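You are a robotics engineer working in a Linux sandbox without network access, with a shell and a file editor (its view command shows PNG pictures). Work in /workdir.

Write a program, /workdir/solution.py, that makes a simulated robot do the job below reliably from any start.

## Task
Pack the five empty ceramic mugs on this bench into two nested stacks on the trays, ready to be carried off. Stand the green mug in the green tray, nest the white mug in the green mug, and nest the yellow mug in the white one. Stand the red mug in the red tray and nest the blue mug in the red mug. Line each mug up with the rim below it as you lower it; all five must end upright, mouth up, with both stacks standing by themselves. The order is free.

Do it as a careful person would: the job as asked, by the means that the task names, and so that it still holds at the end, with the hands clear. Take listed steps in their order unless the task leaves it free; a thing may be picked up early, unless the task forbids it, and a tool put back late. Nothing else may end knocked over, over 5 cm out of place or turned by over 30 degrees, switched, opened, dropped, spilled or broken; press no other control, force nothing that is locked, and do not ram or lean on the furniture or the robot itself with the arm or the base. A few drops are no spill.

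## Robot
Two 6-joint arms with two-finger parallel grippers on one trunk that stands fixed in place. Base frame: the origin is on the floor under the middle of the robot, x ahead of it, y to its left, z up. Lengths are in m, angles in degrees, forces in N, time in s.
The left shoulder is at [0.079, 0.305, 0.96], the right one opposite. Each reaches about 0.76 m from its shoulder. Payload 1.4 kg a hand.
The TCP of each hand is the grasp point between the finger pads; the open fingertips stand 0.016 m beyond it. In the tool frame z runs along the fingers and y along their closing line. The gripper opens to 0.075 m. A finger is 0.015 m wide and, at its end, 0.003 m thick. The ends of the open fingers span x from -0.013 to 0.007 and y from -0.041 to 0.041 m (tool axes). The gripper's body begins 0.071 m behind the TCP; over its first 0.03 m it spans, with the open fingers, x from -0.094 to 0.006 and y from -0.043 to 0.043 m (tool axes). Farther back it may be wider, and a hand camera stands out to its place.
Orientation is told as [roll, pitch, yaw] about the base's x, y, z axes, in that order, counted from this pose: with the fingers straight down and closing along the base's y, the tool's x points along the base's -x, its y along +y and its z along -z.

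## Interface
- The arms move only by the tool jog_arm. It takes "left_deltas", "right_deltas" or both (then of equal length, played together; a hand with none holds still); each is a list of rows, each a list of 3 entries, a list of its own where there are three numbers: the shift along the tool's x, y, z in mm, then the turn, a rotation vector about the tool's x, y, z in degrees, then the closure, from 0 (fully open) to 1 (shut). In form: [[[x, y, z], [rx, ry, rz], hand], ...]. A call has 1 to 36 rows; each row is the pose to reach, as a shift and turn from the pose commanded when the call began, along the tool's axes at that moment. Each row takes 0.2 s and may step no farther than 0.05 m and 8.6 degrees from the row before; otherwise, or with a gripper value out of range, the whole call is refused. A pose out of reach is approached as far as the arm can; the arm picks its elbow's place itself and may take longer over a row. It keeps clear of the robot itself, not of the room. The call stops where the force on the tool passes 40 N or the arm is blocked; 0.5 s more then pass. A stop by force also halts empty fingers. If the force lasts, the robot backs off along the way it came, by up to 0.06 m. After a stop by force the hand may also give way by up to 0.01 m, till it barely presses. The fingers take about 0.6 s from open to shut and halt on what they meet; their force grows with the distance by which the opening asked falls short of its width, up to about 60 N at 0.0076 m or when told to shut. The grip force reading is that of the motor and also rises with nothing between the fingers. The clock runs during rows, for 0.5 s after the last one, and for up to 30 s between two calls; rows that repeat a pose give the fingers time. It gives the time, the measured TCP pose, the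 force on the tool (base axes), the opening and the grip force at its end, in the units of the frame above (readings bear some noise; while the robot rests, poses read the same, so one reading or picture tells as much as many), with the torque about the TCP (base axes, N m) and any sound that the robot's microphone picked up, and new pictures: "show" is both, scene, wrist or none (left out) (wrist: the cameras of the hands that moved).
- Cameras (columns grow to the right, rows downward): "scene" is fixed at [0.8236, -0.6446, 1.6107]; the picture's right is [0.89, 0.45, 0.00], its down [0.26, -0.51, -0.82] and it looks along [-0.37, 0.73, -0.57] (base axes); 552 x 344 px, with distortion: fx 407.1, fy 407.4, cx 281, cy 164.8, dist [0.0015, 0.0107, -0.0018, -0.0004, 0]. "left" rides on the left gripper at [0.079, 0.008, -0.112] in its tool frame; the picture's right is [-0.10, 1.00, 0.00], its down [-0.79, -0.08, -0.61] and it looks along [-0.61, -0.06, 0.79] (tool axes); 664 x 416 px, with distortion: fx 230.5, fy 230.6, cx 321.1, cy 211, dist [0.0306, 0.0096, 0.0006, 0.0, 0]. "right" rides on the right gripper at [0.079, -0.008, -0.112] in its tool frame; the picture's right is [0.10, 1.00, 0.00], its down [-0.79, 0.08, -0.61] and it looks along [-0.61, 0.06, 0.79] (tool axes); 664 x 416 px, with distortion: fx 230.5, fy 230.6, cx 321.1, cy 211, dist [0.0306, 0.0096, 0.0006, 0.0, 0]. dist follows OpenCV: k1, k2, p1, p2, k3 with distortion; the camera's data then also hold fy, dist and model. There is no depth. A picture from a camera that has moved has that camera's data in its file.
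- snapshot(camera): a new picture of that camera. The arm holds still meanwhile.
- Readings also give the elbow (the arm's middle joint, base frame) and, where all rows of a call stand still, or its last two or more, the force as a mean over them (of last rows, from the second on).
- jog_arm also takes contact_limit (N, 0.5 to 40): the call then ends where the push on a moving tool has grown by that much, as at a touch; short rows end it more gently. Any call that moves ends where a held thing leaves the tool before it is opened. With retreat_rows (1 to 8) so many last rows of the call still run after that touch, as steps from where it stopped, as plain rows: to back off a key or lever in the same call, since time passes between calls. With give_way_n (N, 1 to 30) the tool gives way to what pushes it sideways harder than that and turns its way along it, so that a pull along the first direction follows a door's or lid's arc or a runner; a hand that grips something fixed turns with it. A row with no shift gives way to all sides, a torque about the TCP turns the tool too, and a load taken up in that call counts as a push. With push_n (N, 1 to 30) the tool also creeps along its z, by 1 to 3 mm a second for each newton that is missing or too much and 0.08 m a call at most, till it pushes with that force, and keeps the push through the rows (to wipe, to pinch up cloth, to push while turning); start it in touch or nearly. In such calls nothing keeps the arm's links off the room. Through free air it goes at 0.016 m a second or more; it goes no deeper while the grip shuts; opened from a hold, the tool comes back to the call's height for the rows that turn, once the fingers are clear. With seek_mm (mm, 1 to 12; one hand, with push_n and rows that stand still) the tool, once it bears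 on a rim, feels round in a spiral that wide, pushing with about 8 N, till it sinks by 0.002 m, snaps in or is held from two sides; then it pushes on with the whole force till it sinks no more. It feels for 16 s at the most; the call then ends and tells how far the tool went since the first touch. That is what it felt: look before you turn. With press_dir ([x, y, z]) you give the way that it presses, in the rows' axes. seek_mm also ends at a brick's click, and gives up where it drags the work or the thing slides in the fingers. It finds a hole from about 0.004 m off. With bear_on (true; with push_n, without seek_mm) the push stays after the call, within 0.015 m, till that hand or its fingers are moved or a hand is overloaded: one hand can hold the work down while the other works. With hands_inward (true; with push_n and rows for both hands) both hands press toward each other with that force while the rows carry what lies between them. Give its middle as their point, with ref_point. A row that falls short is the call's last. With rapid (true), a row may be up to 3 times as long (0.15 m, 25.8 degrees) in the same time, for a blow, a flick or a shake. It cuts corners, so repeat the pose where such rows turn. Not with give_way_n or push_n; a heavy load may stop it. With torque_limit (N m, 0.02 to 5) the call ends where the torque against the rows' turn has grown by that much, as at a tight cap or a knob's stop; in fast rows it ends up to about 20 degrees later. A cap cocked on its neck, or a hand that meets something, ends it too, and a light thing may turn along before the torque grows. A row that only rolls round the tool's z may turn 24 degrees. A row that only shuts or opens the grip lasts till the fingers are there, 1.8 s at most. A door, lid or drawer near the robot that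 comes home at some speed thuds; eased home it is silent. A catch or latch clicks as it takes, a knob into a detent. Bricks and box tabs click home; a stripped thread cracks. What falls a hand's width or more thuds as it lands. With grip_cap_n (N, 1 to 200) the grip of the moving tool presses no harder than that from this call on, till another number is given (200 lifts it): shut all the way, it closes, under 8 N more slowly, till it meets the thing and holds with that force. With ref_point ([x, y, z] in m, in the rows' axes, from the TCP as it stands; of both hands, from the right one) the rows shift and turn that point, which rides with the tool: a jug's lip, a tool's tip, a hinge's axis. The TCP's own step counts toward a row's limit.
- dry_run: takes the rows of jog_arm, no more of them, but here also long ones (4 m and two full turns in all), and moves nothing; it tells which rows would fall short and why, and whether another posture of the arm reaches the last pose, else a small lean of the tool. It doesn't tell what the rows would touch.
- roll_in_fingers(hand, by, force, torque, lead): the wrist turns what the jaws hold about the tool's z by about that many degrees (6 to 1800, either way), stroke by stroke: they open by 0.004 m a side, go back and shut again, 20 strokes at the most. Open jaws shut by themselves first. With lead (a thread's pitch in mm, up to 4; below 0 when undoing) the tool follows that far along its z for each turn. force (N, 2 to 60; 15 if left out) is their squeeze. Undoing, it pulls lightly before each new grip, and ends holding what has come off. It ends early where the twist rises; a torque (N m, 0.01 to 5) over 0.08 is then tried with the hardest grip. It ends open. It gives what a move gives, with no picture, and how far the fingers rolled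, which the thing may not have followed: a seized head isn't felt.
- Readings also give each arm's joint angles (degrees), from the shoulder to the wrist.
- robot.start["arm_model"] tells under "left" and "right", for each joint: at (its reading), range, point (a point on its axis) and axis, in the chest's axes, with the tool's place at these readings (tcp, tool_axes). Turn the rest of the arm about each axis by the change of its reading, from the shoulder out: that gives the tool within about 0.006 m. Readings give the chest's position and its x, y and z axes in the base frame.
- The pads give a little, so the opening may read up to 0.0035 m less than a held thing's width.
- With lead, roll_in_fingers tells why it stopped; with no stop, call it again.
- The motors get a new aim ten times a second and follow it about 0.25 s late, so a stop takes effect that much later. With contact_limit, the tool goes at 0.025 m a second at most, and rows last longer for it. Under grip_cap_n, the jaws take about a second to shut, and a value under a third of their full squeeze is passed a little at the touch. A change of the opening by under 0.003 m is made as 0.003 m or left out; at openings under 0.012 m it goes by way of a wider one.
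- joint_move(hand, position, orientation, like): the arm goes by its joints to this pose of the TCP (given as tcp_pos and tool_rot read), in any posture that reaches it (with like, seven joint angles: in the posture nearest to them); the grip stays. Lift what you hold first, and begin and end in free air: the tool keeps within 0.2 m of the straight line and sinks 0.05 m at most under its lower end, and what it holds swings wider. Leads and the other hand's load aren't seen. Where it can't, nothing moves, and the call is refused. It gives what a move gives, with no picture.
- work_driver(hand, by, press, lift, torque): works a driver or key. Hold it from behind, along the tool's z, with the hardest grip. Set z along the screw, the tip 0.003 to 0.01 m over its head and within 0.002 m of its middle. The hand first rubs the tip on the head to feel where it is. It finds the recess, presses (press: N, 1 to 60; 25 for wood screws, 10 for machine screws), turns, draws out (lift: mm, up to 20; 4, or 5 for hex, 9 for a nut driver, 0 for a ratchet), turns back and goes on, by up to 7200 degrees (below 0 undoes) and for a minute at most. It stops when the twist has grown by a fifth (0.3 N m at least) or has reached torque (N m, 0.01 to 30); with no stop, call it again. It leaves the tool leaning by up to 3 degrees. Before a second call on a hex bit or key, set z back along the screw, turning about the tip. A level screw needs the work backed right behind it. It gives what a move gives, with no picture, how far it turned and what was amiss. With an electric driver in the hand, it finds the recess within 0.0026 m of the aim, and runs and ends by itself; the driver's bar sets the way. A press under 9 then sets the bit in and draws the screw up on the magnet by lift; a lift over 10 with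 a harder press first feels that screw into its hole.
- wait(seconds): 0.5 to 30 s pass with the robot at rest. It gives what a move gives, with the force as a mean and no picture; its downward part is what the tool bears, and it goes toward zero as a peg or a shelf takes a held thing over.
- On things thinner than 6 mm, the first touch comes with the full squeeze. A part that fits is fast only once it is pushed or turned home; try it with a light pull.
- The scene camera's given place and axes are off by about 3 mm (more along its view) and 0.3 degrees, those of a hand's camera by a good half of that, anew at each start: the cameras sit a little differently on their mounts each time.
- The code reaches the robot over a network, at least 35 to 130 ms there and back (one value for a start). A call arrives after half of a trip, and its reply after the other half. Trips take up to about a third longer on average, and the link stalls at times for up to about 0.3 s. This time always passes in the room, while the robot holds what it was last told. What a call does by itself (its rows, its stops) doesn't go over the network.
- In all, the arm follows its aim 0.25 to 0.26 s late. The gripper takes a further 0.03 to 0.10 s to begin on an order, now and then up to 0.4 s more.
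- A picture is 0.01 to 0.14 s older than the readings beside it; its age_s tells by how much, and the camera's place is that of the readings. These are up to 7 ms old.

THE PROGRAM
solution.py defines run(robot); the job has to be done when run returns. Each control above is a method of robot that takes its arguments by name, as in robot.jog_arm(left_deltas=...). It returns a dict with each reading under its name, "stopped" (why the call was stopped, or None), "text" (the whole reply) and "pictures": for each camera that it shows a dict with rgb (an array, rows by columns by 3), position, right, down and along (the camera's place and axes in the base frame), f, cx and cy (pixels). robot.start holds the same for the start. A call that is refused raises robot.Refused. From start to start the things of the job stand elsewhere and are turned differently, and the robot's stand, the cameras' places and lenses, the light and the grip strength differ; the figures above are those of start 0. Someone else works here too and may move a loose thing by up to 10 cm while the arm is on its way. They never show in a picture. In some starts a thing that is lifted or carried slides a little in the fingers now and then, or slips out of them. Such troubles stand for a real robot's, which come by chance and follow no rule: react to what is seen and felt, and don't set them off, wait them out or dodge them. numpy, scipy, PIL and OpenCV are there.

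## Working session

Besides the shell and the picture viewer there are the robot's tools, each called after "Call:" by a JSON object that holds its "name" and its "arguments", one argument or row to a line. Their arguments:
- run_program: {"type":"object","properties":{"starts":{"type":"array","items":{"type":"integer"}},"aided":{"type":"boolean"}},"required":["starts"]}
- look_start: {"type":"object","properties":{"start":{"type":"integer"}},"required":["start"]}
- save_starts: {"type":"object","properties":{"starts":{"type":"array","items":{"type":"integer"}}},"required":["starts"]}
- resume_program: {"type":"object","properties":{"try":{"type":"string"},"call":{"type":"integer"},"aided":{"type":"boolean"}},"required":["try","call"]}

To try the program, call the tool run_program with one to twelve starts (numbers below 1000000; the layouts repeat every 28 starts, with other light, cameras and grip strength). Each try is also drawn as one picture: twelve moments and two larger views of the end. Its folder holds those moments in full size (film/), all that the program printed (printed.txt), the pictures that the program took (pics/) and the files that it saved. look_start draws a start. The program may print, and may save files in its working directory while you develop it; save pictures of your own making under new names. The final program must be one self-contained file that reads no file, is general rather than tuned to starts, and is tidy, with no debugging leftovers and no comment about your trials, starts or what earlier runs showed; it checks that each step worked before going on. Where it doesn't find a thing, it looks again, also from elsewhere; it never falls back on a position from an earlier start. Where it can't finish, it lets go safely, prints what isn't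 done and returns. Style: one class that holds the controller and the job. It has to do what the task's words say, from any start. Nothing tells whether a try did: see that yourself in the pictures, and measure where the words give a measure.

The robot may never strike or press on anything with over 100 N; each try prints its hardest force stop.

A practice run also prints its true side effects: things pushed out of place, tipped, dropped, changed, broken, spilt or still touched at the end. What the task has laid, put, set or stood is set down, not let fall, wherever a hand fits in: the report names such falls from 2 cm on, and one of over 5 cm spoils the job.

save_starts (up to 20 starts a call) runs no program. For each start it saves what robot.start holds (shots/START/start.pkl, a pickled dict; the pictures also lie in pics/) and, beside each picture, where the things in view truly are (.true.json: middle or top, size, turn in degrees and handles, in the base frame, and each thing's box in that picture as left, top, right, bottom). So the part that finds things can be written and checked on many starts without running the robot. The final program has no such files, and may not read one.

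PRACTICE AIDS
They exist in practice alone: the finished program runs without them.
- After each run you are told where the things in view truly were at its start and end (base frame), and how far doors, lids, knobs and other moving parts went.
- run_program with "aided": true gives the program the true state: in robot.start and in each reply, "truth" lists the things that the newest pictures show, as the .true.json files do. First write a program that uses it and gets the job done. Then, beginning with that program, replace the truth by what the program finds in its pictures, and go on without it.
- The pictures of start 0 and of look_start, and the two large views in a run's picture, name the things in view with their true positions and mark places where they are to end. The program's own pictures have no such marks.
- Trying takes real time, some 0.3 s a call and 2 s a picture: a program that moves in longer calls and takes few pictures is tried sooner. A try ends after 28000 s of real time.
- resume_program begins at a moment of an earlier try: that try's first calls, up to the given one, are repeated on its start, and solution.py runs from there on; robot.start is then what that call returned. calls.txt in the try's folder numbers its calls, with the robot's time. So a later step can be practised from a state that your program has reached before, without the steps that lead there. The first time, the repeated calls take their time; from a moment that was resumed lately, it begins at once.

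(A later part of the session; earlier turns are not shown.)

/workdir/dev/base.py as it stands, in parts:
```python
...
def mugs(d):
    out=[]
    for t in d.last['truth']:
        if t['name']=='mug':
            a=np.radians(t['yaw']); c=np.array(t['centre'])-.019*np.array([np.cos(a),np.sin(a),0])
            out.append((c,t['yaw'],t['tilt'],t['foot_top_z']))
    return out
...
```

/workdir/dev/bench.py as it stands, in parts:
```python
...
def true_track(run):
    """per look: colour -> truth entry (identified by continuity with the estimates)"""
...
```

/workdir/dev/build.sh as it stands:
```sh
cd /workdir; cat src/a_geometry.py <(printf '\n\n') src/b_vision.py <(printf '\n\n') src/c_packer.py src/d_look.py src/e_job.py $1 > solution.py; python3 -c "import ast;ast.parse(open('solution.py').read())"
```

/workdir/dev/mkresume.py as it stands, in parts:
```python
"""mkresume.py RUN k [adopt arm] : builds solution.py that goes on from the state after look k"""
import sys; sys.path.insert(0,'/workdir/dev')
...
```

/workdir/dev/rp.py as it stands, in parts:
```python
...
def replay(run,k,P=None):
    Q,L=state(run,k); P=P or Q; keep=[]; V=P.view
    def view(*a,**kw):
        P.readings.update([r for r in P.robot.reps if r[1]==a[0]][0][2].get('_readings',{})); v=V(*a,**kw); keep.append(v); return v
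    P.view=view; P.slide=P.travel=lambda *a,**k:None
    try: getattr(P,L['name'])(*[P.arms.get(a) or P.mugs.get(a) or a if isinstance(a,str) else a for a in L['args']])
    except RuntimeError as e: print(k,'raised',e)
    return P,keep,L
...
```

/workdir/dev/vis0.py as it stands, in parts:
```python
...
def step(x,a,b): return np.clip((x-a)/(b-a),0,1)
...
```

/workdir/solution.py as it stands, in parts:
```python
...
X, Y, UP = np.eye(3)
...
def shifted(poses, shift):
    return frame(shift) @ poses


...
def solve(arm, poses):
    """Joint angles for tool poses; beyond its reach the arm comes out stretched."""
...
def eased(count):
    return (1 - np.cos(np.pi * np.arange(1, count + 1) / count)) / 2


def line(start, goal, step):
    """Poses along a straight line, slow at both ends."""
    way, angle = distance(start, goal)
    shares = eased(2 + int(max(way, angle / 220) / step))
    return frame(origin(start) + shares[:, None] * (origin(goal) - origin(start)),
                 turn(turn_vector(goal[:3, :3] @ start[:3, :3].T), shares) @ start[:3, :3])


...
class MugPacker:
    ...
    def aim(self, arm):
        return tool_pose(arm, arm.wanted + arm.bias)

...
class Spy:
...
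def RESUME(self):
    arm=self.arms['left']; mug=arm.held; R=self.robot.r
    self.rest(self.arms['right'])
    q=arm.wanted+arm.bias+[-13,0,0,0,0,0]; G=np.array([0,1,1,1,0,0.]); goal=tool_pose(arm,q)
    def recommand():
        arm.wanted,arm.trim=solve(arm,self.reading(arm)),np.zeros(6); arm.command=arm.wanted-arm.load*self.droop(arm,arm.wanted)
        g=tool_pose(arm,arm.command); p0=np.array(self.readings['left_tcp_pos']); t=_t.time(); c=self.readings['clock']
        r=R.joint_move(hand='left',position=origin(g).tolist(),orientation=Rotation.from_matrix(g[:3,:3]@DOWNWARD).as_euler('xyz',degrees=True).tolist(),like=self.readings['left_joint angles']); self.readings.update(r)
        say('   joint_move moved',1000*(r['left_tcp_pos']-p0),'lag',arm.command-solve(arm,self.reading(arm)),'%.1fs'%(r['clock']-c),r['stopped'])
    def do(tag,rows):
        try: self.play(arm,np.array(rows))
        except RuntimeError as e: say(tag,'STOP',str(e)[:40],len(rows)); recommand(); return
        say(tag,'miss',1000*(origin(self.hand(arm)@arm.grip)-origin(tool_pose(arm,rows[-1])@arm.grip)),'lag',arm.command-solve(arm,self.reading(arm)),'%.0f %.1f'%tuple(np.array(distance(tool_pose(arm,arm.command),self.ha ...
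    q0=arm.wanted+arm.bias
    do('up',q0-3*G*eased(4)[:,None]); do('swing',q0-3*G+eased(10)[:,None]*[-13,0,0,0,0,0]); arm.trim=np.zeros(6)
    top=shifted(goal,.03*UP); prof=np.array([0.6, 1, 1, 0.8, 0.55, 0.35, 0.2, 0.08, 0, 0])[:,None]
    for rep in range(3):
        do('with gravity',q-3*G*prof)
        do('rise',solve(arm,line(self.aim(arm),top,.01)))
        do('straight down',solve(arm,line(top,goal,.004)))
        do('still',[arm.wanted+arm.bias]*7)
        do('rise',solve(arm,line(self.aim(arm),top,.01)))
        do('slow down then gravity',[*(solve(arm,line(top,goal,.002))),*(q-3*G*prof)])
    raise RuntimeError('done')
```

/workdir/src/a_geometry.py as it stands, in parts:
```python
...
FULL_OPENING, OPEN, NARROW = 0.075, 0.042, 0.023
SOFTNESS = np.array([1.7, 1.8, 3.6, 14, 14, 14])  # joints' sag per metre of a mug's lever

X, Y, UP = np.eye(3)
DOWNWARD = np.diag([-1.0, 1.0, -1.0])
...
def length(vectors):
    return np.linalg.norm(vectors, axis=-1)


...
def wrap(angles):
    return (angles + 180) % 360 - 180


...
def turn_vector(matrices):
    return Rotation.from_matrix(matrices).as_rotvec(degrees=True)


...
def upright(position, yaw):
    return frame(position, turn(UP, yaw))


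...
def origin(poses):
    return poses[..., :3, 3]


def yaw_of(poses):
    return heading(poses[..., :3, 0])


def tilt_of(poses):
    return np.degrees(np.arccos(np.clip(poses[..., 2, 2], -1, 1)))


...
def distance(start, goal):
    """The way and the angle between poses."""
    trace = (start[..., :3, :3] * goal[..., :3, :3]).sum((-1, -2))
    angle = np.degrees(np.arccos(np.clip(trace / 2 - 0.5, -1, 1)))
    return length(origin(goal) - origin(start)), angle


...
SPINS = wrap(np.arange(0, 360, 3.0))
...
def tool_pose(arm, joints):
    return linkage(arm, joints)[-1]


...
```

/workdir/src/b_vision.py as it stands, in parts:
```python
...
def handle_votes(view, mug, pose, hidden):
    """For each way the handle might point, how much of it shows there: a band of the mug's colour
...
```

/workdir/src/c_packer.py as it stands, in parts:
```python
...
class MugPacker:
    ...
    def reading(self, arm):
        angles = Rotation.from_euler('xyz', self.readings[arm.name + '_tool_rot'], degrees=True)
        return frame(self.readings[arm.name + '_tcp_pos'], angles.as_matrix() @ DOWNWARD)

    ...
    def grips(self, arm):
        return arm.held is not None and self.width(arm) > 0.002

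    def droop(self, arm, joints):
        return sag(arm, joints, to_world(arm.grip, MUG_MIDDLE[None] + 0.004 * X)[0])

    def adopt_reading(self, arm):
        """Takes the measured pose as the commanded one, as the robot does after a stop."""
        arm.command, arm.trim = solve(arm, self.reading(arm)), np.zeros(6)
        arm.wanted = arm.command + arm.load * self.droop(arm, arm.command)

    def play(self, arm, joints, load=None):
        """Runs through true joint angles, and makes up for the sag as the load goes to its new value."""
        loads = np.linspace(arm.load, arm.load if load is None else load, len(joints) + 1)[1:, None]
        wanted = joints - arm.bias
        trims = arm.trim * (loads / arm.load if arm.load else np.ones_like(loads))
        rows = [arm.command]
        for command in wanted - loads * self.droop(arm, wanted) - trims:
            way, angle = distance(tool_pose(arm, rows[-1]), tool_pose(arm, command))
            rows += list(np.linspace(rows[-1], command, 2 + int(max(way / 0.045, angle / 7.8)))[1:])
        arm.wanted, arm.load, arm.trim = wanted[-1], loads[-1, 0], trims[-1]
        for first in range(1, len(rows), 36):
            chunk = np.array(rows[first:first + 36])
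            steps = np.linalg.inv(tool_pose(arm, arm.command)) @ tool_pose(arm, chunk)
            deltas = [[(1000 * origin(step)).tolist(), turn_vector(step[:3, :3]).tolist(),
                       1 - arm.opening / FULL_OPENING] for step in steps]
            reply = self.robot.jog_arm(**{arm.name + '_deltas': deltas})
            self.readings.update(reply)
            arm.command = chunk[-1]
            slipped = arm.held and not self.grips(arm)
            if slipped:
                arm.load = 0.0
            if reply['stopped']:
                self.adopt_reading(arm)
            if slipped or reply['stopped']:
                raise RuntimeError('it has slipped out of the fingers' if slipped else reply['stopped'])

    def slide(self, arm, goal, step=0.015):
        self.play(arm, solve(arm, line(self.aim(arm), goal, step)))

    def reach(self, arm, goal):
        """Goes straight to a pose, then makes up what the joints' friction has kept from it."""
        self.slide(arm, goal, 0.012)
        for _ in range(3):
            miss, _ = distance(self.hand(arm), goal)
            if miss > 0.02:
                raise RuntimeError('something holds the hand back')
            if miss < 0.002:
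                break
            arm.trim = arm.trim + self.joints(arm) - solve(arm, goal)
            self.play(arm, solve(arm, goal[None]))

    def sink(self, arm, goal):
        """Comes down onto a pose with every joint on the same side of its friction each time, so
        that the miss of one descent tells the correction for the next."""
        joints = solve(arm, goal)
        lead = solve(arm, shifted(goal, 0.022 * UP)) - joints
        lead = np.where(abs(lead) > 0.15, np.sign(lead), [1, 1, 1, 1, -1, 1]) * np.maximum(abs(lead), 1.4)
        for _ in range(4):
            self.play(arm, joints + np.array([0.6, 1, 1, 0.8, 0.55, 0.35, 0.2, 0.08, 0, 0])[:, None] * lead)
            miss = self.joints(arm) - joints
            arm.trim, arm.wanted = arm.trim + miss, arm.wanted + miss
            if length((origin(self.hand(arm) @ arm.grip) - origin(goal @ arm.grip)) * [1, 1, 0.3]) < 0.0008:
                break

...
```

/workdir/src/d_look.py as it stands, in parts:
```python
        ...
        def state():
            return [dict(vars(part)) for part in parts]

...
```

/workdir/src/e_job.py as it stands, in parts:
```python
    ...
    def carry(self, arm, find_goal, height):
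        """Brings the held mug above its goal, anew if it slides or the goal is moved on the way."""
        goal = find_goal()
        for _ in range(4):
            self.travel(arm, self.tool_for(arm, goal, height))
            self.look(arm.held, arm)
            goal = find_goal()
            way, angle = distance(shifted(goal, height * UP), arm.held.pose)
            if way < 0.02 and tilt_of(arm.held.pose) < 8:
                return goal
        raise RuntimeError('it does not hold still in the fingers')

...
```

Call:
{"name": "resume_program", "arguments": {
  "try": "023_start20",
  "call": 263,
  "aided": true
}}

```text
start 20: the program ran to its end; ended at 571 s after 24 calls; force stops 0; side effects: mug5 is still touched; picture: runs/027_start20/film.png
truly, at the start (base frame, m): mug middle [0.44, 0.075, 0.927], turned 170.0 degrees; passed tray top [0.64, 0.047, 0.883], turned -6.0 degrees; mug middle [0.495, 0.318, 0.927], turned 126.0 degrees; mug middle [0.474, -0.105, 0.927], turned 0.0 degrees; mug middle [0.426, -0.268, 0.927], turned -90.0 degrees; repair tray top [0.72, -0.24, 0.883], turned -160.0 degrees; mug middle [0.545, -0.435, 0.927], turned 72.0 degrees; record bench beige drawer middle [0.555, 0.305, 0.757], slid to 0.0 (shut 0.0, open 0.34); record bench black drawer middle [0.555, -0.275, 0.757], slid to 0.0 (shut 0.0, open 0.34); velvet brush middle [0.507, 0.605, 0.896], turned -90.0 degrees; record cleaner pump button middle [0.682, 0.225, 1.014], slid to -0.0 (shut 0.0, open 0.003); passed tray middle [0.64, 0.047, 0.895], turned -6.0 degrees; repair tray middle [0.72, -0.24, 0.895], turned -160.0 degrees
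truly, at the end (base frame, m): mug middle [0.621, 0.056, 0.931], turned 159.0 degrees; passed tray top [0.64, 0.047, 0.883], turned -5.0 degrees; mug middle [0.621, 0.056, 1.023], turned 156.0 degrees; mug middle [0.549, -0.059, 1.135], turned 144.0 degrees; mug middle [0.705, -0.244, 0.931], turned -173.0 degrees; repair tray top [0.72, -0.24, 0.883], turned -160.0 degrees; mug middle [0.706, -0.244, 1.023], turned -172.0 degrees; passed tray middle [0.64, 0.047, 0.895], turned -5.0 degrees; record cleaner pump button middle [0.682, 0.225, 1.014], slid to -0.0 (shut 0.0, open 0.003); velvet lips middle [0.761, 0.225, 1.034], slid to -0.0 (shut 0.0, open 0.005); record cleaner vacuum switch middle [0.672, 0.285, 1.022], turned to -0.0 degrees (shut 0.0, open 50.0); repair tray middle [0.72, -0.24, 0.895], turned -160.0 degrees; distilled water beaker middle [0.843, -0.075, 0.945], turned 0.0 degrees; suction wand middle [0.8, 0.226, 1.043], turned to 0.0 degrees (shut 0.0, open 85.0); record bench black drawer middle [0.555, -0.275, 0.757], slid to 0.0 (shut 0.0, open 0.34)
truly, parts that move: record bench beige drawer slides from 0 (shut) to 340 (open) mm: 0 at the start, 0 to 0 on the way, 0 at the end; record bench black drawer slides from 0 (shut) to 340 (open) mm: 0 at the start, 0 to 0 on the way, 0 at the end; record cleaner pump button slides from 0 (shut) to 3 (open) mm: -0 at the start, -0 to -0 on the way, -0 at the end; record cleaner vacuum switch turns from 0 (shut) to 50 (open) degrees: -0 at the start, -0 to -0 on the way, -0 at the end; velvet lips slides from 0 (shut) to 5 (open) mm: -0 at the start, -0 to -0 on the way, -0 at the end; suction wand turns from 0 (shut) to 85 (open) degrees: 0 at the start, 0 to 0 on the way, 0 at the end
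Nothing is done: done
```

```bash
cd /workdir && grep -v '^   STOP' runs/027_start20/log.txt | cut -c1-220
```

```text
up STOP stopped in row 4 (left hand): the arm wa 4
   joint_move moved [-0.7  0.2 -0.3] lag [ 0.  -1.1 -1.6 -4.5 -0.   0. ] 0.9s None
swing STOP stopped in row 10 (left hand): the arm w 10
   joint_move moved [-0.4  0.1  0.7] lag [ 0.1 -1.  -1.7 -4.2  0.1  0.1] 0.9s None
with gravity miss [ 1.4  0.1 14.6] lag [-0.1 -0.5 -1.  -3.8  0.1  0.2] 60 11.7
rise miss [ 1.5 -0.2  7.8] lag [-0.  -0.5 -2.1 -3.   0.1  0.2] 67 12.1
straight down STOP stopped in row 9 (left hand): the arm wa 9
   joint_move moved [0.  0.2 0.3] lag [-0.1 -1.1 -1.8 -3.7 -0.2 -0. ] 0.9s None
still miss [0.3 0.1 1.5] lag [-0.1 -1.1 -1.6 -3.8 -0.2 -0. ] 68 12.9
rise miss [-0.   1.6  6.6] lag [-0.1 -0.7 -1.4 -4.1  0.1  0.1] 67 12.7
slow down then gravity miss [ 1.6 -0.8 14.3] lag [-0.  -0.8 -0.5 -4.   0.   0.1] 60 11.8
with gravity miss [ 1.6 -0.3 13.7] lag [-0.1 -0.8 -0.6 -4.1 -0.   0.1] 61 11.9
rise miss [0.1 0.1 8.5] lag [-0.1 -0.4 -2.  -3.3 -0.1  0.1] 66 12.1
straight down miss [ 1.2 -0.8 -4.2] lag [ 0.  -2.1 -0.6 -4.8  0.1  0.1] 76 14.0
still miss [ 1.  -0.8 -4.3] lag [-0.  -2.2 -0.4 -5.  -0.1  0.1] 76 14.1
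rise miss [-0.9 -0.   6.4] lag [-0.  -0.2 -2.6 -3.1 -0.2  0.1] 67 12.3
slow down then gravity miss [0.5 0.7 8.7] lag [-0.1 -0.7 -1.2 -4.1 -0.2 -0. ] 65 12.5
with gravity miss [ 1.3 -0.8 12.3] lag [-0.  -0.7 -1.1 -3.7 -0.1  0.1] 62 11.9
rise miss [0.1 0.1 8.9] lag [-0.  -0.4 -1.8 -3.4 -0.1  0.1] 65 12.1
straight down miss [ 0.3 -1.3 -5.5] lag [ 0.1 -2.  -1.  -4.7 -0.1  0.1] 77 14.1
still miss [ 0.6 -0.6 -6. ] lag [ 0.  -2.1 -0.9 -4.8 -0.   0.1] 78 14.2
rise miss [0.2 0.  6.1] lag [-0.1 -0.6 -1.9 -3.5 -0.2  0.1] 68 12.4
slow down then gravity miss [ 0.6  0.4 12.3] lag [-0.1 -0.6 -0.9 -4.1 -0.2  0.1] 62 12.1
end 21 570.8 88s cpu 1s
```

```bash
cd /workdir && python3 - <<'EOF'
s=open('solution.py').read()
i=s.index("    q0=arm.wanted+arm.bias\n    do('up'")
s=s[:i]+'''    q0=arm.wanted+arm.bias
    do('up',solve(arm,line(self.aim(arm),shifted(self.aim(arm),.03*UP),.01))); do('swing',arm.wanted+arm.bias+eased(10)[:,None]*[-13,0,0,0,0,0]); arm.trim=np.zeros(6)
    def down(): do(' (down)',[q-2*G,q-3*G,q-3*G,q-G,q+.5*G,q+G,q+G])
    up=list(q+G-4*G*eased(4)[:,None])
    down(); do('up+12 still',up+[q-3*G]*12)
    for k in (0,1,2,4,8):
        down(); do(f'up+{k} still+relax',up+[q-3*G]*k+[q-2*G])
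    down(); do('creep up 20',list(q+G-4*G*eased(20)[:,None])+[q-2*G])
    raise RuntimeError('done')
'''
open('solution.py','w').write(s)
EOF
```

```text
(no output)
```

Call:
{"name": "resume_program", "arguments": {
  "try": "023_start20",
  "call": 263,
  "aided": true
}}

```text
start 20: the program ran to its end; ended at 552 s after 18 calls; force stops 0; side effects: mug5 is still touched; picture: runs/028_start20/film.png
truly, at the start (base frame, m): mug middle [0.44, 0.075, 0.927], turned 170.0 degrees; passed tray top [0.64, 0.047, 0.883], turned -6.0 degrees; mug middle [0.495, 0.318, 0.927], turned 126.0 degrees; mug middle [0.474, -0.105, 0.927], turned 0.0 degrees; mug middle [0.426, -0.268, 0.927], turned -90.0 degrees; repair tray top [0.72, -0.24, 0.883], turned -160.0 degrees; mug middle [0.545, -0.435, 0.927], turned 72.0 degrees; record bench beige drawer middle [0.555, 0.305, 0.757], slid to 0.0 (shut 0.0, open 0.34); record bench black drawer middle [0.555, -0.275, 0.757], slid to 0.0 (shut 0.0, open 0.34); velvet brush middle [0.507, 0.605, 0.896], turned -90.0 degrees; record cleaner pump button middle [0.682, 0.225, 1.014], slid to -0.0 (shut 0.0, open 0.003); passed tray middle [0.64, 0.047, 0.895], turned -6.0 degrees; repair tray middle [0.72, -0.24, 0.895], turned -160.0 degrees
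truly, at the end (base frame, m): mug middle [0.621, 0.056, 0.931], turned 159.0 degrees; passed tray top [0.64, 0.047, 0.883], turned -5.0 degrees; mug middle [0.621, 0.056, 1.023], turned 156.0 degrees; mug middle [0.549, -0.061, 1.177], turned 144.0 degrees; mug middle [0.705, -0.244, 0.931], turned -173.0 degrees; repair tray top [0.72, -0.24, 0.883], turned -160.0 degrees; mug middle [0.706, -0.244, 1.023], turned -172.0 degrees; passed tray middle [0.64, 0.047, 0.895], turned -5.0 degrees; record cleaner pump button middle [0.682, 0.225, 1.014], slid to -0.0 (shut 0.0, open 0.003); velvet lips middle [0.761, 0.225, 1.034], slid to -0.0 (shut 0.0, open 0.005); record cleaner vacuum switch middle [0.672, 0.285, 1.022], turned to -0.0 degrees (shut 0.0, open 50.0); suction wand middle [0.8, 0.226, 1.043], turned to 0.0 degrees (shut 0.0, open 85.0); record bench black drawer middle [0.555, -0.275, 0.757], slid to 0.0 (shut 0.0, open 0.34); distilled water beaker middle [0.843, -0.075, 0.945], turned 0.0 degrees; repair tray middle [0.72, -0.24, 0.895], turned -160.0 degrees
truly, parts that move: record bench beige drawer slides from 0 (shut) to 340 (open) mm: 0 at the start, 0 to 0 on the way, 0 at the end; record bench black drawer slides from 0 (shut) to 340 (open) mm: 0 at the start, 0 to 0 on the way, 0 at the end; record cleaner pump button slides from 0 (shut) to 3 (open) mm: -0 at the start, -0 to -0 on the way, -0 at the end; record cleaner vacuum switch turns from 0 (shut) to 50 (open) degrees: -0 at the start, -0 to -0 on the way, -0 at the end; velvet lips slides from 0 (shut) to 5 (open) mm: -0 at the start, -0 to -0 on the way, -0 at the end; suction wand turns from 0 (shut) to 85 (open) degrees: 0 at the start, 0 to 0 on the way, 0 at the end
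Nothing is done: done
```

```bash
cd /workdir && grep -v '^   STOP' runs/028_start20/log.txt | cut -c1-220
```

```text
up miss [-2.2 -0.9 11.4] lag [-0.  -0.6 -2.  -3.6  0.1 -0.3] 69 12.7
swing miss [-0.  -0.2  4.8] lag [-0.3 -1.8 -0.8 -4.5 -0.1  0.2] 75 13.6
 (down) miss [ 0.8 -1.3 14.6] lag [-0.1 -0.6 -0.7 -3.9 -0.3  0.1] 59 11.7
up+12 still STOP stopped in row 16 (left hand): the arm w 16
   joint_move moved [0.3 0.5 0.2] lag [-0.  -1.2 -1.4 -4.4  0.   0. ] 0.8s None
 (down) miss [ 1.2 -1.1 14.1] lag [-0.1 -0.3 -1.4 -3.3 -0.2  0.1] 59 11.5
up+0 still+relax miss [ 0.2 -0.6  6.3] lag [ 0.1 -1.1 -1.1 -4.2  0.  -0. ] 70 12.8
 (down) miss [ 0.6 -1.2 13.5] lag [ 0.  -0.4 -1.2 -3.6 -0.1  0.1] 60 11.7
up+1 still+relax miss [0.4 0.3 9.1] lag [-0.  -0.9 -1.  -4.2  0.   0.1] 67 12.6
 (down) miss [ 2.4 -1.7 14.8] lag [-0.  -0.9 -0.3 -3.9 -0.1  0.1] 58 11.6
up+2 still+relax miss [0.4 0.3 6.4] lag [ 0.1 -0.9 -1.5 -4.   0.3  0.1] 70 12.8
 (down) miss [-0.5 -1.5 13.7] lag [ 0.2 -0.4 -1.1 -3.9  0.2  0.3] 59 11.8
up+4 still+relax miss [ 0.4 -1.3  5.2] lag [ 0.1 -1.2 -1.  -4.3  0.   0. ] 71 13.0
 (down) miss [-0.2 -2.4 13.3] lag [ 0.2 -0.4 -1.2 -3.6  0.   0.2] 60 11.7
up+8 still+relax miss [-0.6  1.3  8.1] lag [-0.  -0.8 -1.  -4.6  0.1  0.1] 68 12.9
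 (down) miss [-0.6  0.1 13.2] lag [-0.  -0.2 -1.4 -3.9 -0.1  0.3] 60 11.9
creep up 20 miss [-0.4 -1.6  8.9] lag [ 0.1 -1.1 -0.7 -4.4 -0.1 -0.1] 67 12.6
end 17 552.4 57s cpu 1s
```

```bash
cd /workdir && python3 - <<'EOF'
s=open('src/c_packer.py').read()
a=s.index("    def adopt_reading(self, arm):"); b=s.index("    def slide(self, arm, goal")
s=s[:a]+'''    def adopt_reading(self, arm):
        """Takes the measured pose as the wanted one."""
        arm.wanted, arm.trim = solve(arm, self.reading(arm)), np.zeros(6)
        arm.command = arm.wanted - arm.load * self.droop(arm, arm.wanted)

    def regain(self, arm):
        """Rows count from the commanded pose, which a stop leaves unknown; so this gives a new one."""
        self.adopt_reading(arm)
        pose = tool_pose(arm, arm.command)
        self.readings.update(self.robot.joint_move(
            hand=arm.name, position=origin(pose).tolist(), like=self.readings[arm.name + '_joint angles'],
            orientation=Rotation.from_matrix(pose[:3, :3] @ DOWNWARD).as_euler('xyz', True).tolist()))

    def jog(self, arm, commands):
        steps = np.linalg.inv(tool_pose(arm, arm.command)) @ tool_pose(arm, np.array(commands))
        deltas = [[(1000 * origin(step)).tolist(), turn_vector(step[:3, :3]).tolist(),
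                   1 - arm.opening / FULL_OPENING] for step in steps]
        reply = self.robot.jog_arm(**{arm.name + '_deltas': deltas})
        self.readings.update(reply)
        arm.command = commands[-1]
        slipped = arm.held and not self.grips(arm)
        if slipped:
            arm.load = 0.0
        if slipped or reply['stopped']:
            self.regain(arm)
            raise RuntimeError('it has slipped out of the fingers' if slipped else reply['stopped'])

    def play(self, arm, joints, load=None):
        """Runs through true joint angles, and makes up for the sag as the load goes to its new value.

        An arm that ends a call far from its command counts as blocked. So the last row of each
        call eases the joints that have been lifting, by less than their friction holds.
        """
        loads = np.linspace(arm.load, arm.load if load is None else load, len(joints) + 1)[1:, None]
        wanted = joints - arm.bias
        trims = arm.trim * (loads / arm.load if arm.load else np.ones_like(loads))
        commands = list(wanted - loads * self.droop(arm, wanted) - trims)
        arm.wanted, arm.load, arm.trim = wanted[-1], loads[-1, 0], trims[-1]
        while commands:
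            rows, last = [arm.command], arm.command
            while commands and len(rows) < 32:
                command = commands.pop(0)
                way, angle = distance(tool_pose(arm, rows[-1]), tool_pose(arm, command))
                rows += list(np.linspace(rows[-1], command, 2 + int(max(way / 0.045, angle / 7.8)))[1:])
                last = np.clip(last, command, command + arm.load * FRICTION)
            self.jog(arm, rows[1:] + [last])

'''+s[b:]
s=s.replace('''            if miss > 0.02:
                raise RuntimeError('something holds the hand back')''','''            if miss > 0.03:
                raise RuntimeError('something holds the hand back')''')
s=s.replace("0.35, 0.2, 0.08, 0, 0])","0.35, 0.2, 0.08, 0])")
open('src/c_packer.py','w').write(s)
s=open('src/a_geometry.py').read()
s=s.replace("SOFTNESS = np.array([1.7, 1.8, 3.6, 14, 14, 14])  # joints' sag per metre of a mug's lever\n","SOFTNESS = np.array([1.7, 1.8, 3.6, 14, 14, 14])  # joints' sag per metre of a mug's lever\nFRICTION = np.array([0, 0.9, 0.9, 0.9, 0, 0])  # a lifted joint stays put if eased by so much\n")
open('src/a_geometry.py','w').write(s)
s=open('src/e_job.py').read()
s=s.replace('''            way, angle = distance(shifted(goal, height * UP), arm.held.pose)
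            if way < 0.02 and tilt_of(arm.held.pose) < 8:''','''            miss = origin(arm.held.pose) - origin(goal) - height * UP
            if length(miss[:2]) < 0.02 and abs(miss[2]) < 0.028 and tilt_of(arm.held.pose) < 8:''')
open('src/e_job.py','w').write(s)
EOF
grep -n "0.08, 0" src/c_packer.py; python3 dev/bench.py $(ls runs | grep ^023); for r in runs/023_*; do echo $r $(grep -c . $r/log.txt) $(tail -1 $r/log.txt) "|" $(grep '! advance' $r/log.txt | cut -c1-70 | sort | uniq -c | tr '\n' ';'); done
```

```text
163:            self.play(arm, joints + np.array([0.6, 1, 1, 0.8, 0.55, 0.35, 0.2, 0.08, 0])[:, None] * lead)
023_start10 47 0 
023_start14 1 1 #0 g:1mm t+0(0) y-118 w:4mm t+0(0) y+173 y:2mm t+0(0) y+18 r:0mm t+0(0) y+100 b:0mm t+0(0) y+75
023_start16 53 0 
023_start18 59 6 #5 w:65mm t+0(0) y+4 | #6 g:0mm t+0(0) y-111 w:64mm t+0(0) y+4 | #7 g:1mm t+0(0) y-111 | #8 g:1mm t+0(0) y-111 | #9 g*:1mm t+0(1) y-117 | #10 g*:4mm t-0(3) y-118
023_start19 52 0 
023_start20 103 1 #34 w*:14mm t-0(2) y+2
023_start22 59 0 
023_start24 51 0 
023_start26 54 0 
023_start45 50 0 
runs/023_start10 88 end 215 None 965s cpu 163s |
runs/023_start14 2 end 21 None 84s cpu 25s |
runs/023_start16 99 end 256 None 1030s cpu 129s |
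runs/023_start18 111 end 283 None 1503s cpu 183s | 1 ! advance it has slipped out of the fingers;
runs/023_start19 98 end 243 None 1063s cpu 158s |
runs/023_start20 224 end 487 None 2492s cpu 320s | 1 ! advance it does not hold still in the fingers; 8 ! advance something holds the hand back; 1 ! advance stopped in row 10 (left hand): the arm was blocked; the; 1 ! advance stopped in row 4 (left hand): the arm was blocked; the ; 1 ! advance the mug below has left its place;
runs/023_start22 116 end 293 None 1302s cpu 179s | 1 ! advance it cannot be brought to its place as it is held;
runs/023_start24 97 end 237 None 996s cpu 144s |
runs/023_start26 100 end 247 None 931s cpu 114s |
runs/023_start45 96 end 228 None 864s cpu 99s |
```

```bash
cd /workdir && head -36 runs/023_start18/log.txt | cut -c1-170; grep -B6 -A6 "look#34" runs/023_start20/log.txt | cut -c1-170; python3 - <<'EOF'
import sys; sys.path.insert(0,'/workdir/dev')
from bench import *
run='023_start18'; TT=true_track(run)
for k in range(0,12):
    P,_=state(run,k,'after'); 
    print(k,{c:(t['centre'][:2],t['yaw'],round(float(yaw_of(P.mugs[c].pose)))) for c,t in TT[k].items() if c in('green','white')})
EOF
```

```text
  7 survey#0 11s g137/193 w120/178 y140/234 r137/168 b88/138
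  7 advance red
 10  look#1 3s
 14  look#2 3s
 14  pick right rim pitch 25 at [ 46.2 -18.8] yaw -63 to [ 46.2 -18.9] yaw -150
 18   look#3 2s red~22mm/1° held w5.9 tilt1.2 z22 e84/132 pitch25
   STOP 19 stopped in row 7 (right hand): the held thing left the tool; the commanded pose is now the measured one
     ! advance it has slipped out of the fingers
 19 empty_hand 
 19 empty_hand 
 27 review#4 8s g141/200 w123/189 y135/228 r109/148F0 b88/138
 27 advance green
 30  look#5 1s
 36  look#6 1s green~0mm/114°
 41  look#7 2s white~62mm/9°
 45  look#8 2s
 45  pick left rim pitch 25 at [43.3 11.1] yaw -21 to [44.3 26. ] yaw 114
 49   look#9 2s green~29mm/1° held w5.6 tilt1.3 z29 e80/126 pitch24
 53  look#10 1s green~140mm/133° held w5.6 tilt2.9 z11 e74/114 pitch25
 53  set_down 
 57   lower 
 59   let_go 
 63   look#11 2s green~1mm/117°
 63 advance green
 66  look#12 2s
 72  look#13 3s
 75  pick left handle pitch 55 at [44.2 26.1] yaw -126 to [59.1 13.1] yaw 162
 79   look#14 3s green~17mm/1° held w13.7 tilt1.0 z17 e84/108 pitch55
 82  look#15 4s green~195mm/71° held w13.5 tilt2.0 z48 e71/125 pitch56
 82  set_down 
 84   lower 
 86   let_go 
 90   look#16 2s green~5mm/3°
 90 advance white
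 93  look#17 2s
 98  look#18 4s
143 advance white
146  look#31 3s
150  look#32 3s
150  pick left handle pitch 55 at [50.5 30.5] yaw 126 to [63.7  5.3] yaw 157
154   look#33 2s white~17mm/2° held w13.8 tilt1.7 z17 e71/123 pitch56
154  nest 
157   look#34 3s white~298mm/30° held w13.8 tilt1.7 z132 e86/126 pitch57 white-seat [ 4.5 14.5 36.9] t1.7
157   watch 
164   look#35 6s white~35mm/1° held w13.8 tilt0.9 z98 e118/178 pitch56 white-seat [-3.6 10.   2.6] t0.9
171   look#36 3s white~10mm/1° held w13.4 tilt0.3 z101 e122/175 pitch56 white-seat [1.4 3.8 5.8] t0.3
178   look#37 3s white~8mm/1° held w13.4 tilt0.3 z108 e119/174 pitch57 white-seat [ 1.1  0.1 12.6] t0.3
185   look#38 3s white~9mm/1° held w13.8 tilt0.5 z99 e129/176 pitch57 white-seat [ 0.1 -0.1  4. ] t0.5
185   lower 
0 {'green': ([0.435, 0.128], 90.0, 93), 'white': ([0.524, 0.297], 134.0, 135)}
1 {'green': ([0.435, 0.128], 90.0, 93), 'white': ([0.524, 0.297], 134.0, 135)}
2 {'green': ([0.435, 0.128], 90.0, 93), 'white': ([0.524, 0.297], 134.0, 135)}
3 {'green': ([0.435, 0.128], 90.0, 93), 'white': ([0.524, 0.297], 134.0, 135)}
4 {'green': ([0.435, 0.128], 90.0, 93), 'white': ([0.524, 0.297], 134.0, 135)}
5 {'green': ([0.435, 0.128], 90.0, 93), 'white': ([0.577, 0.334], 131.0, 135)}
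6 {'green': ([0.435, 0.128], 90.0, -21), 'white': ([0.577, 0.334], 131.0, 135)}
7 {'green': ([0.435, 0.128], 90.0, -21), 'white': ([0.577, 0.334], 131.0, 126)}
8 {'green': ([0.435, 0.128], 90.0, -21), 'white': ([0.577, 0.334], 131.0, 126)}
9 {'green': ([0.436, 0.131], 96.0, -21), 'white': ([0.577, 0.334], 131.0, 126)}
10 {'green': ([0.432, 0.238], -130.0, 112), 'white': ([0.577, 0.334], 131.0, 126)}
11 {'green': ([0.435, 0.243], -128.0, -129), 'white': ([0.577, 0.334], 131.0, 126)}
```

```bash
cd /workdir && python3 dev/rp.py 023_start18 green 0.16 4 5 6 7
```

```text
(no output)
```

View /workdir/dev/s.png

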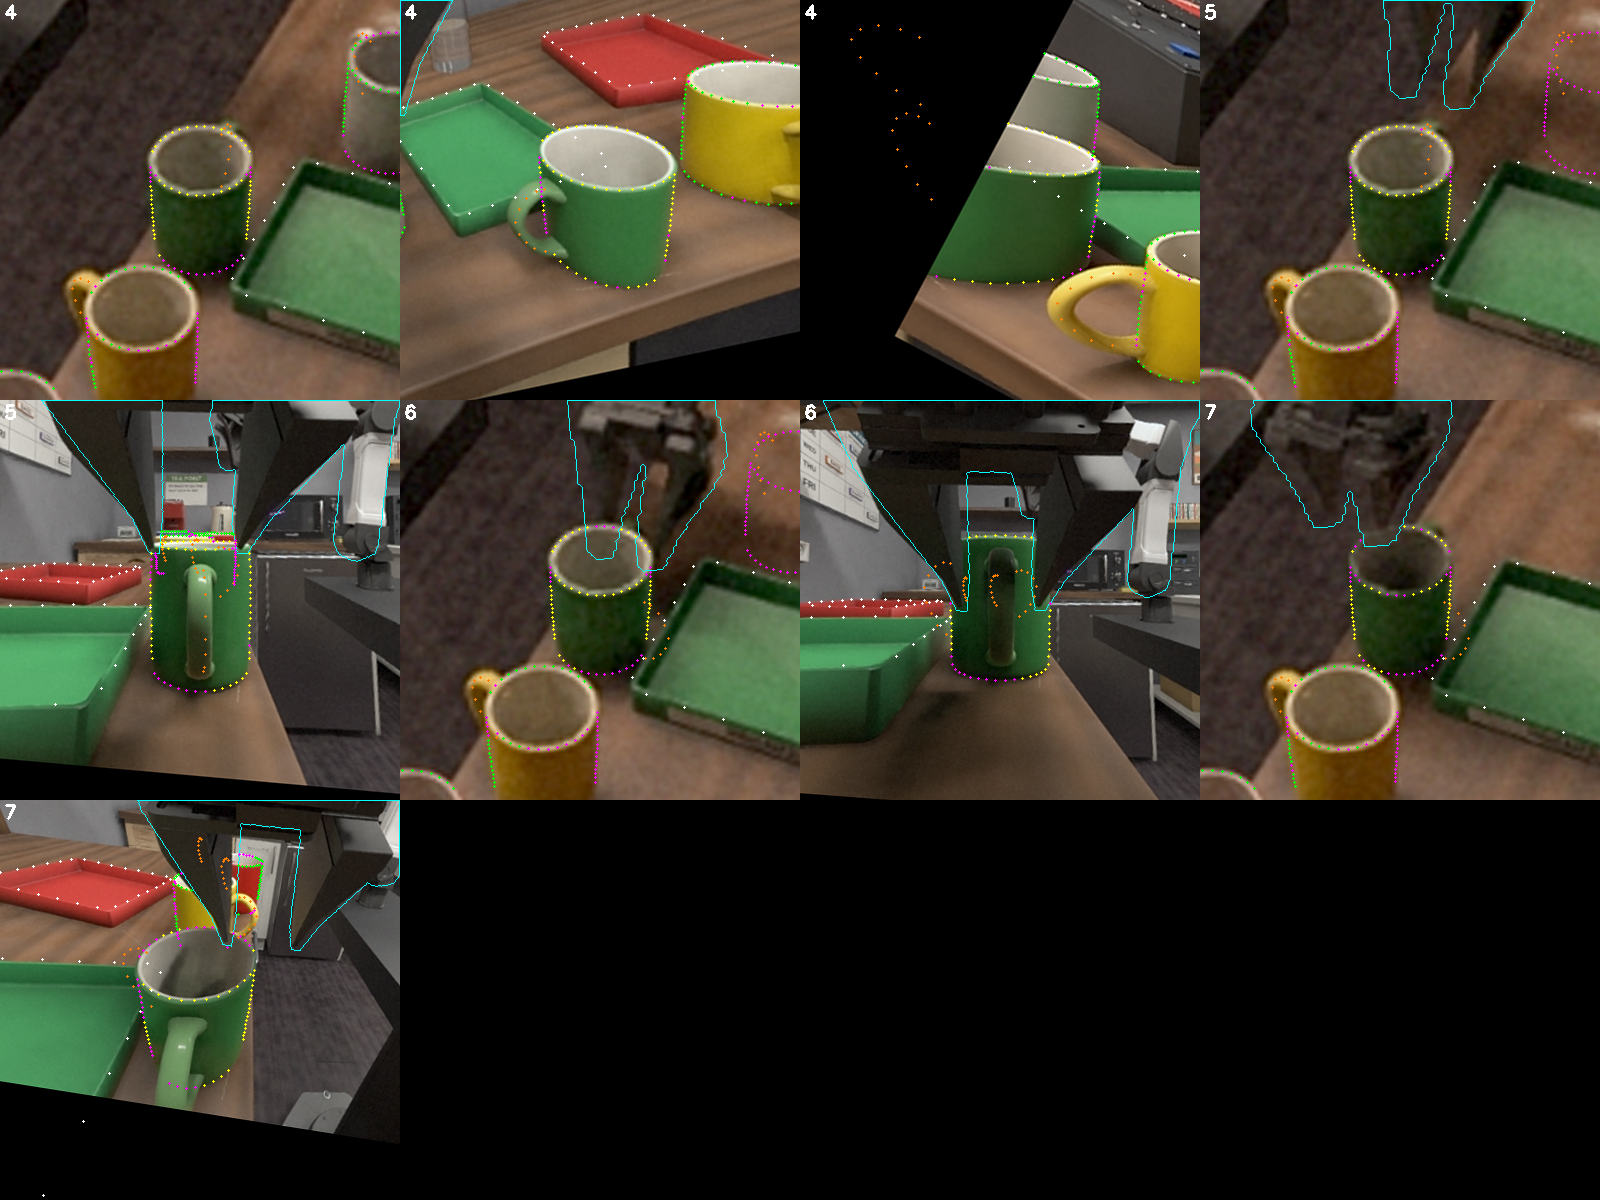

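```bash
cd /workdir && cat > dev/hcache.py <<'EOF'
"""caches, for every logged look at a standing mug, the views' data for handle tests"""
import sys; sys.path.insert(0,'/workdir/dev')
from bench import *
run='023_start18'; TT=true_track(run)
for k in (0,4,5,6,7,8):
    P,V,L=replay(run,k); m=P.mugs['green']; pose=upright(origin(m.pose),0)
    for v in V:
        c=handle_votes(v,m,pose,P.hidden); f=lambda a:c[np.argmin(abs(wrap(SPINS-a)))]
        print(k,v.arm.name if v.arm else 'scene','true %.2f false %.2f max %.2f at %.0f'%(f(90),f(-21),c.max(),SPINS[c.argmax()]))
EOF
python3 dev/hcache.py; cat dev/thandle.py | head -40
```

```text
0 scene true -0.01 false 0.23 max 0.37 at -15
0 left true 0.49 false -0.03 max 0.49 at 90
0 right true 0.00 false -0.04 max 0.00 at 27
4 scene true -0.07 false 0.35 max 0.37 at -24
4 left true 0.49 false -0.03 max 0.49 at 90
4 right true 0.00 false -0.11 max 0.05 at -90
5 scene true -0.04 false 0.35 max 0.35 at -24
5 left true 0.35 false -0.20 max 0.41 at 93
6 scene true -0.09 false 0.56 max 0.61 at -24
6 left true 0.11 false -0.09 max 0.18 at 99
7 scene true -0.09 false 0.30 max 0.30 at -12
7 left true 0.30 false -0.16 max 0.30 at 90
8 scene true -0.10 false 0.27 max 0.30 at -6
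8 left true 0.26 false -0.17 max 0.27 at 93
import sys; sys.argv=sys.argv[:1]
exec(open('dev/tsurvey.py').read().split("if __name__")[0])
TP=pickle.load(open('dev/trueposes.pkl','rb')); yaws=np.arange(-180,180,3.); E=[]; rng=np.random.default_rng(0)
for i in TP:
    P,D=setup(f'runs/015_start{i}/survey.pkl'); L=layout(i%28)
    for (c,y),k in zip(L['mugs'],['white','green','yellow','red','blue']): P.mugs[k].pose=upright(c,y)
    for k in P.trays: P.trays[k].pose=upright([*L[k][0][:2],BENCH],L[k][1])
    P.machine=L['drawer'][:2]+[.08,.47]; P.front=.3; views=[]
    for c,T in zip(('scene','left','right'),TP[i]): v=P.view(c); v.pose=T; views.append(v)
    s=f'{i:2} '
    for m in P.mugs.values():
        V=np.array([handle_votes(v,m,yaws,P.hidden) for v in views]); V=sum(np.roll(V,k,1)*(3-abs(k))/9 for k in range(-2,3)); err=wrap(yaws-yaw_of(m.pose)); T=V.sum(0)
        e=err[T.argmax()]; mg=T[abs(err)<12].max()-T[abs(err)>25].max(); E.append((abs(e),mg))
        s+=f'{m.colour[0]} {e:4.0f} m{mg:5.2f} ('+' '.join(f'{x[abs(err)<6].max():4.1f}' for x in V)+') '
    print(s)
E=np.array(E); print(np.sort(E[:,0])[-10:].round(),np.sort(E[:,1])[:10])
```

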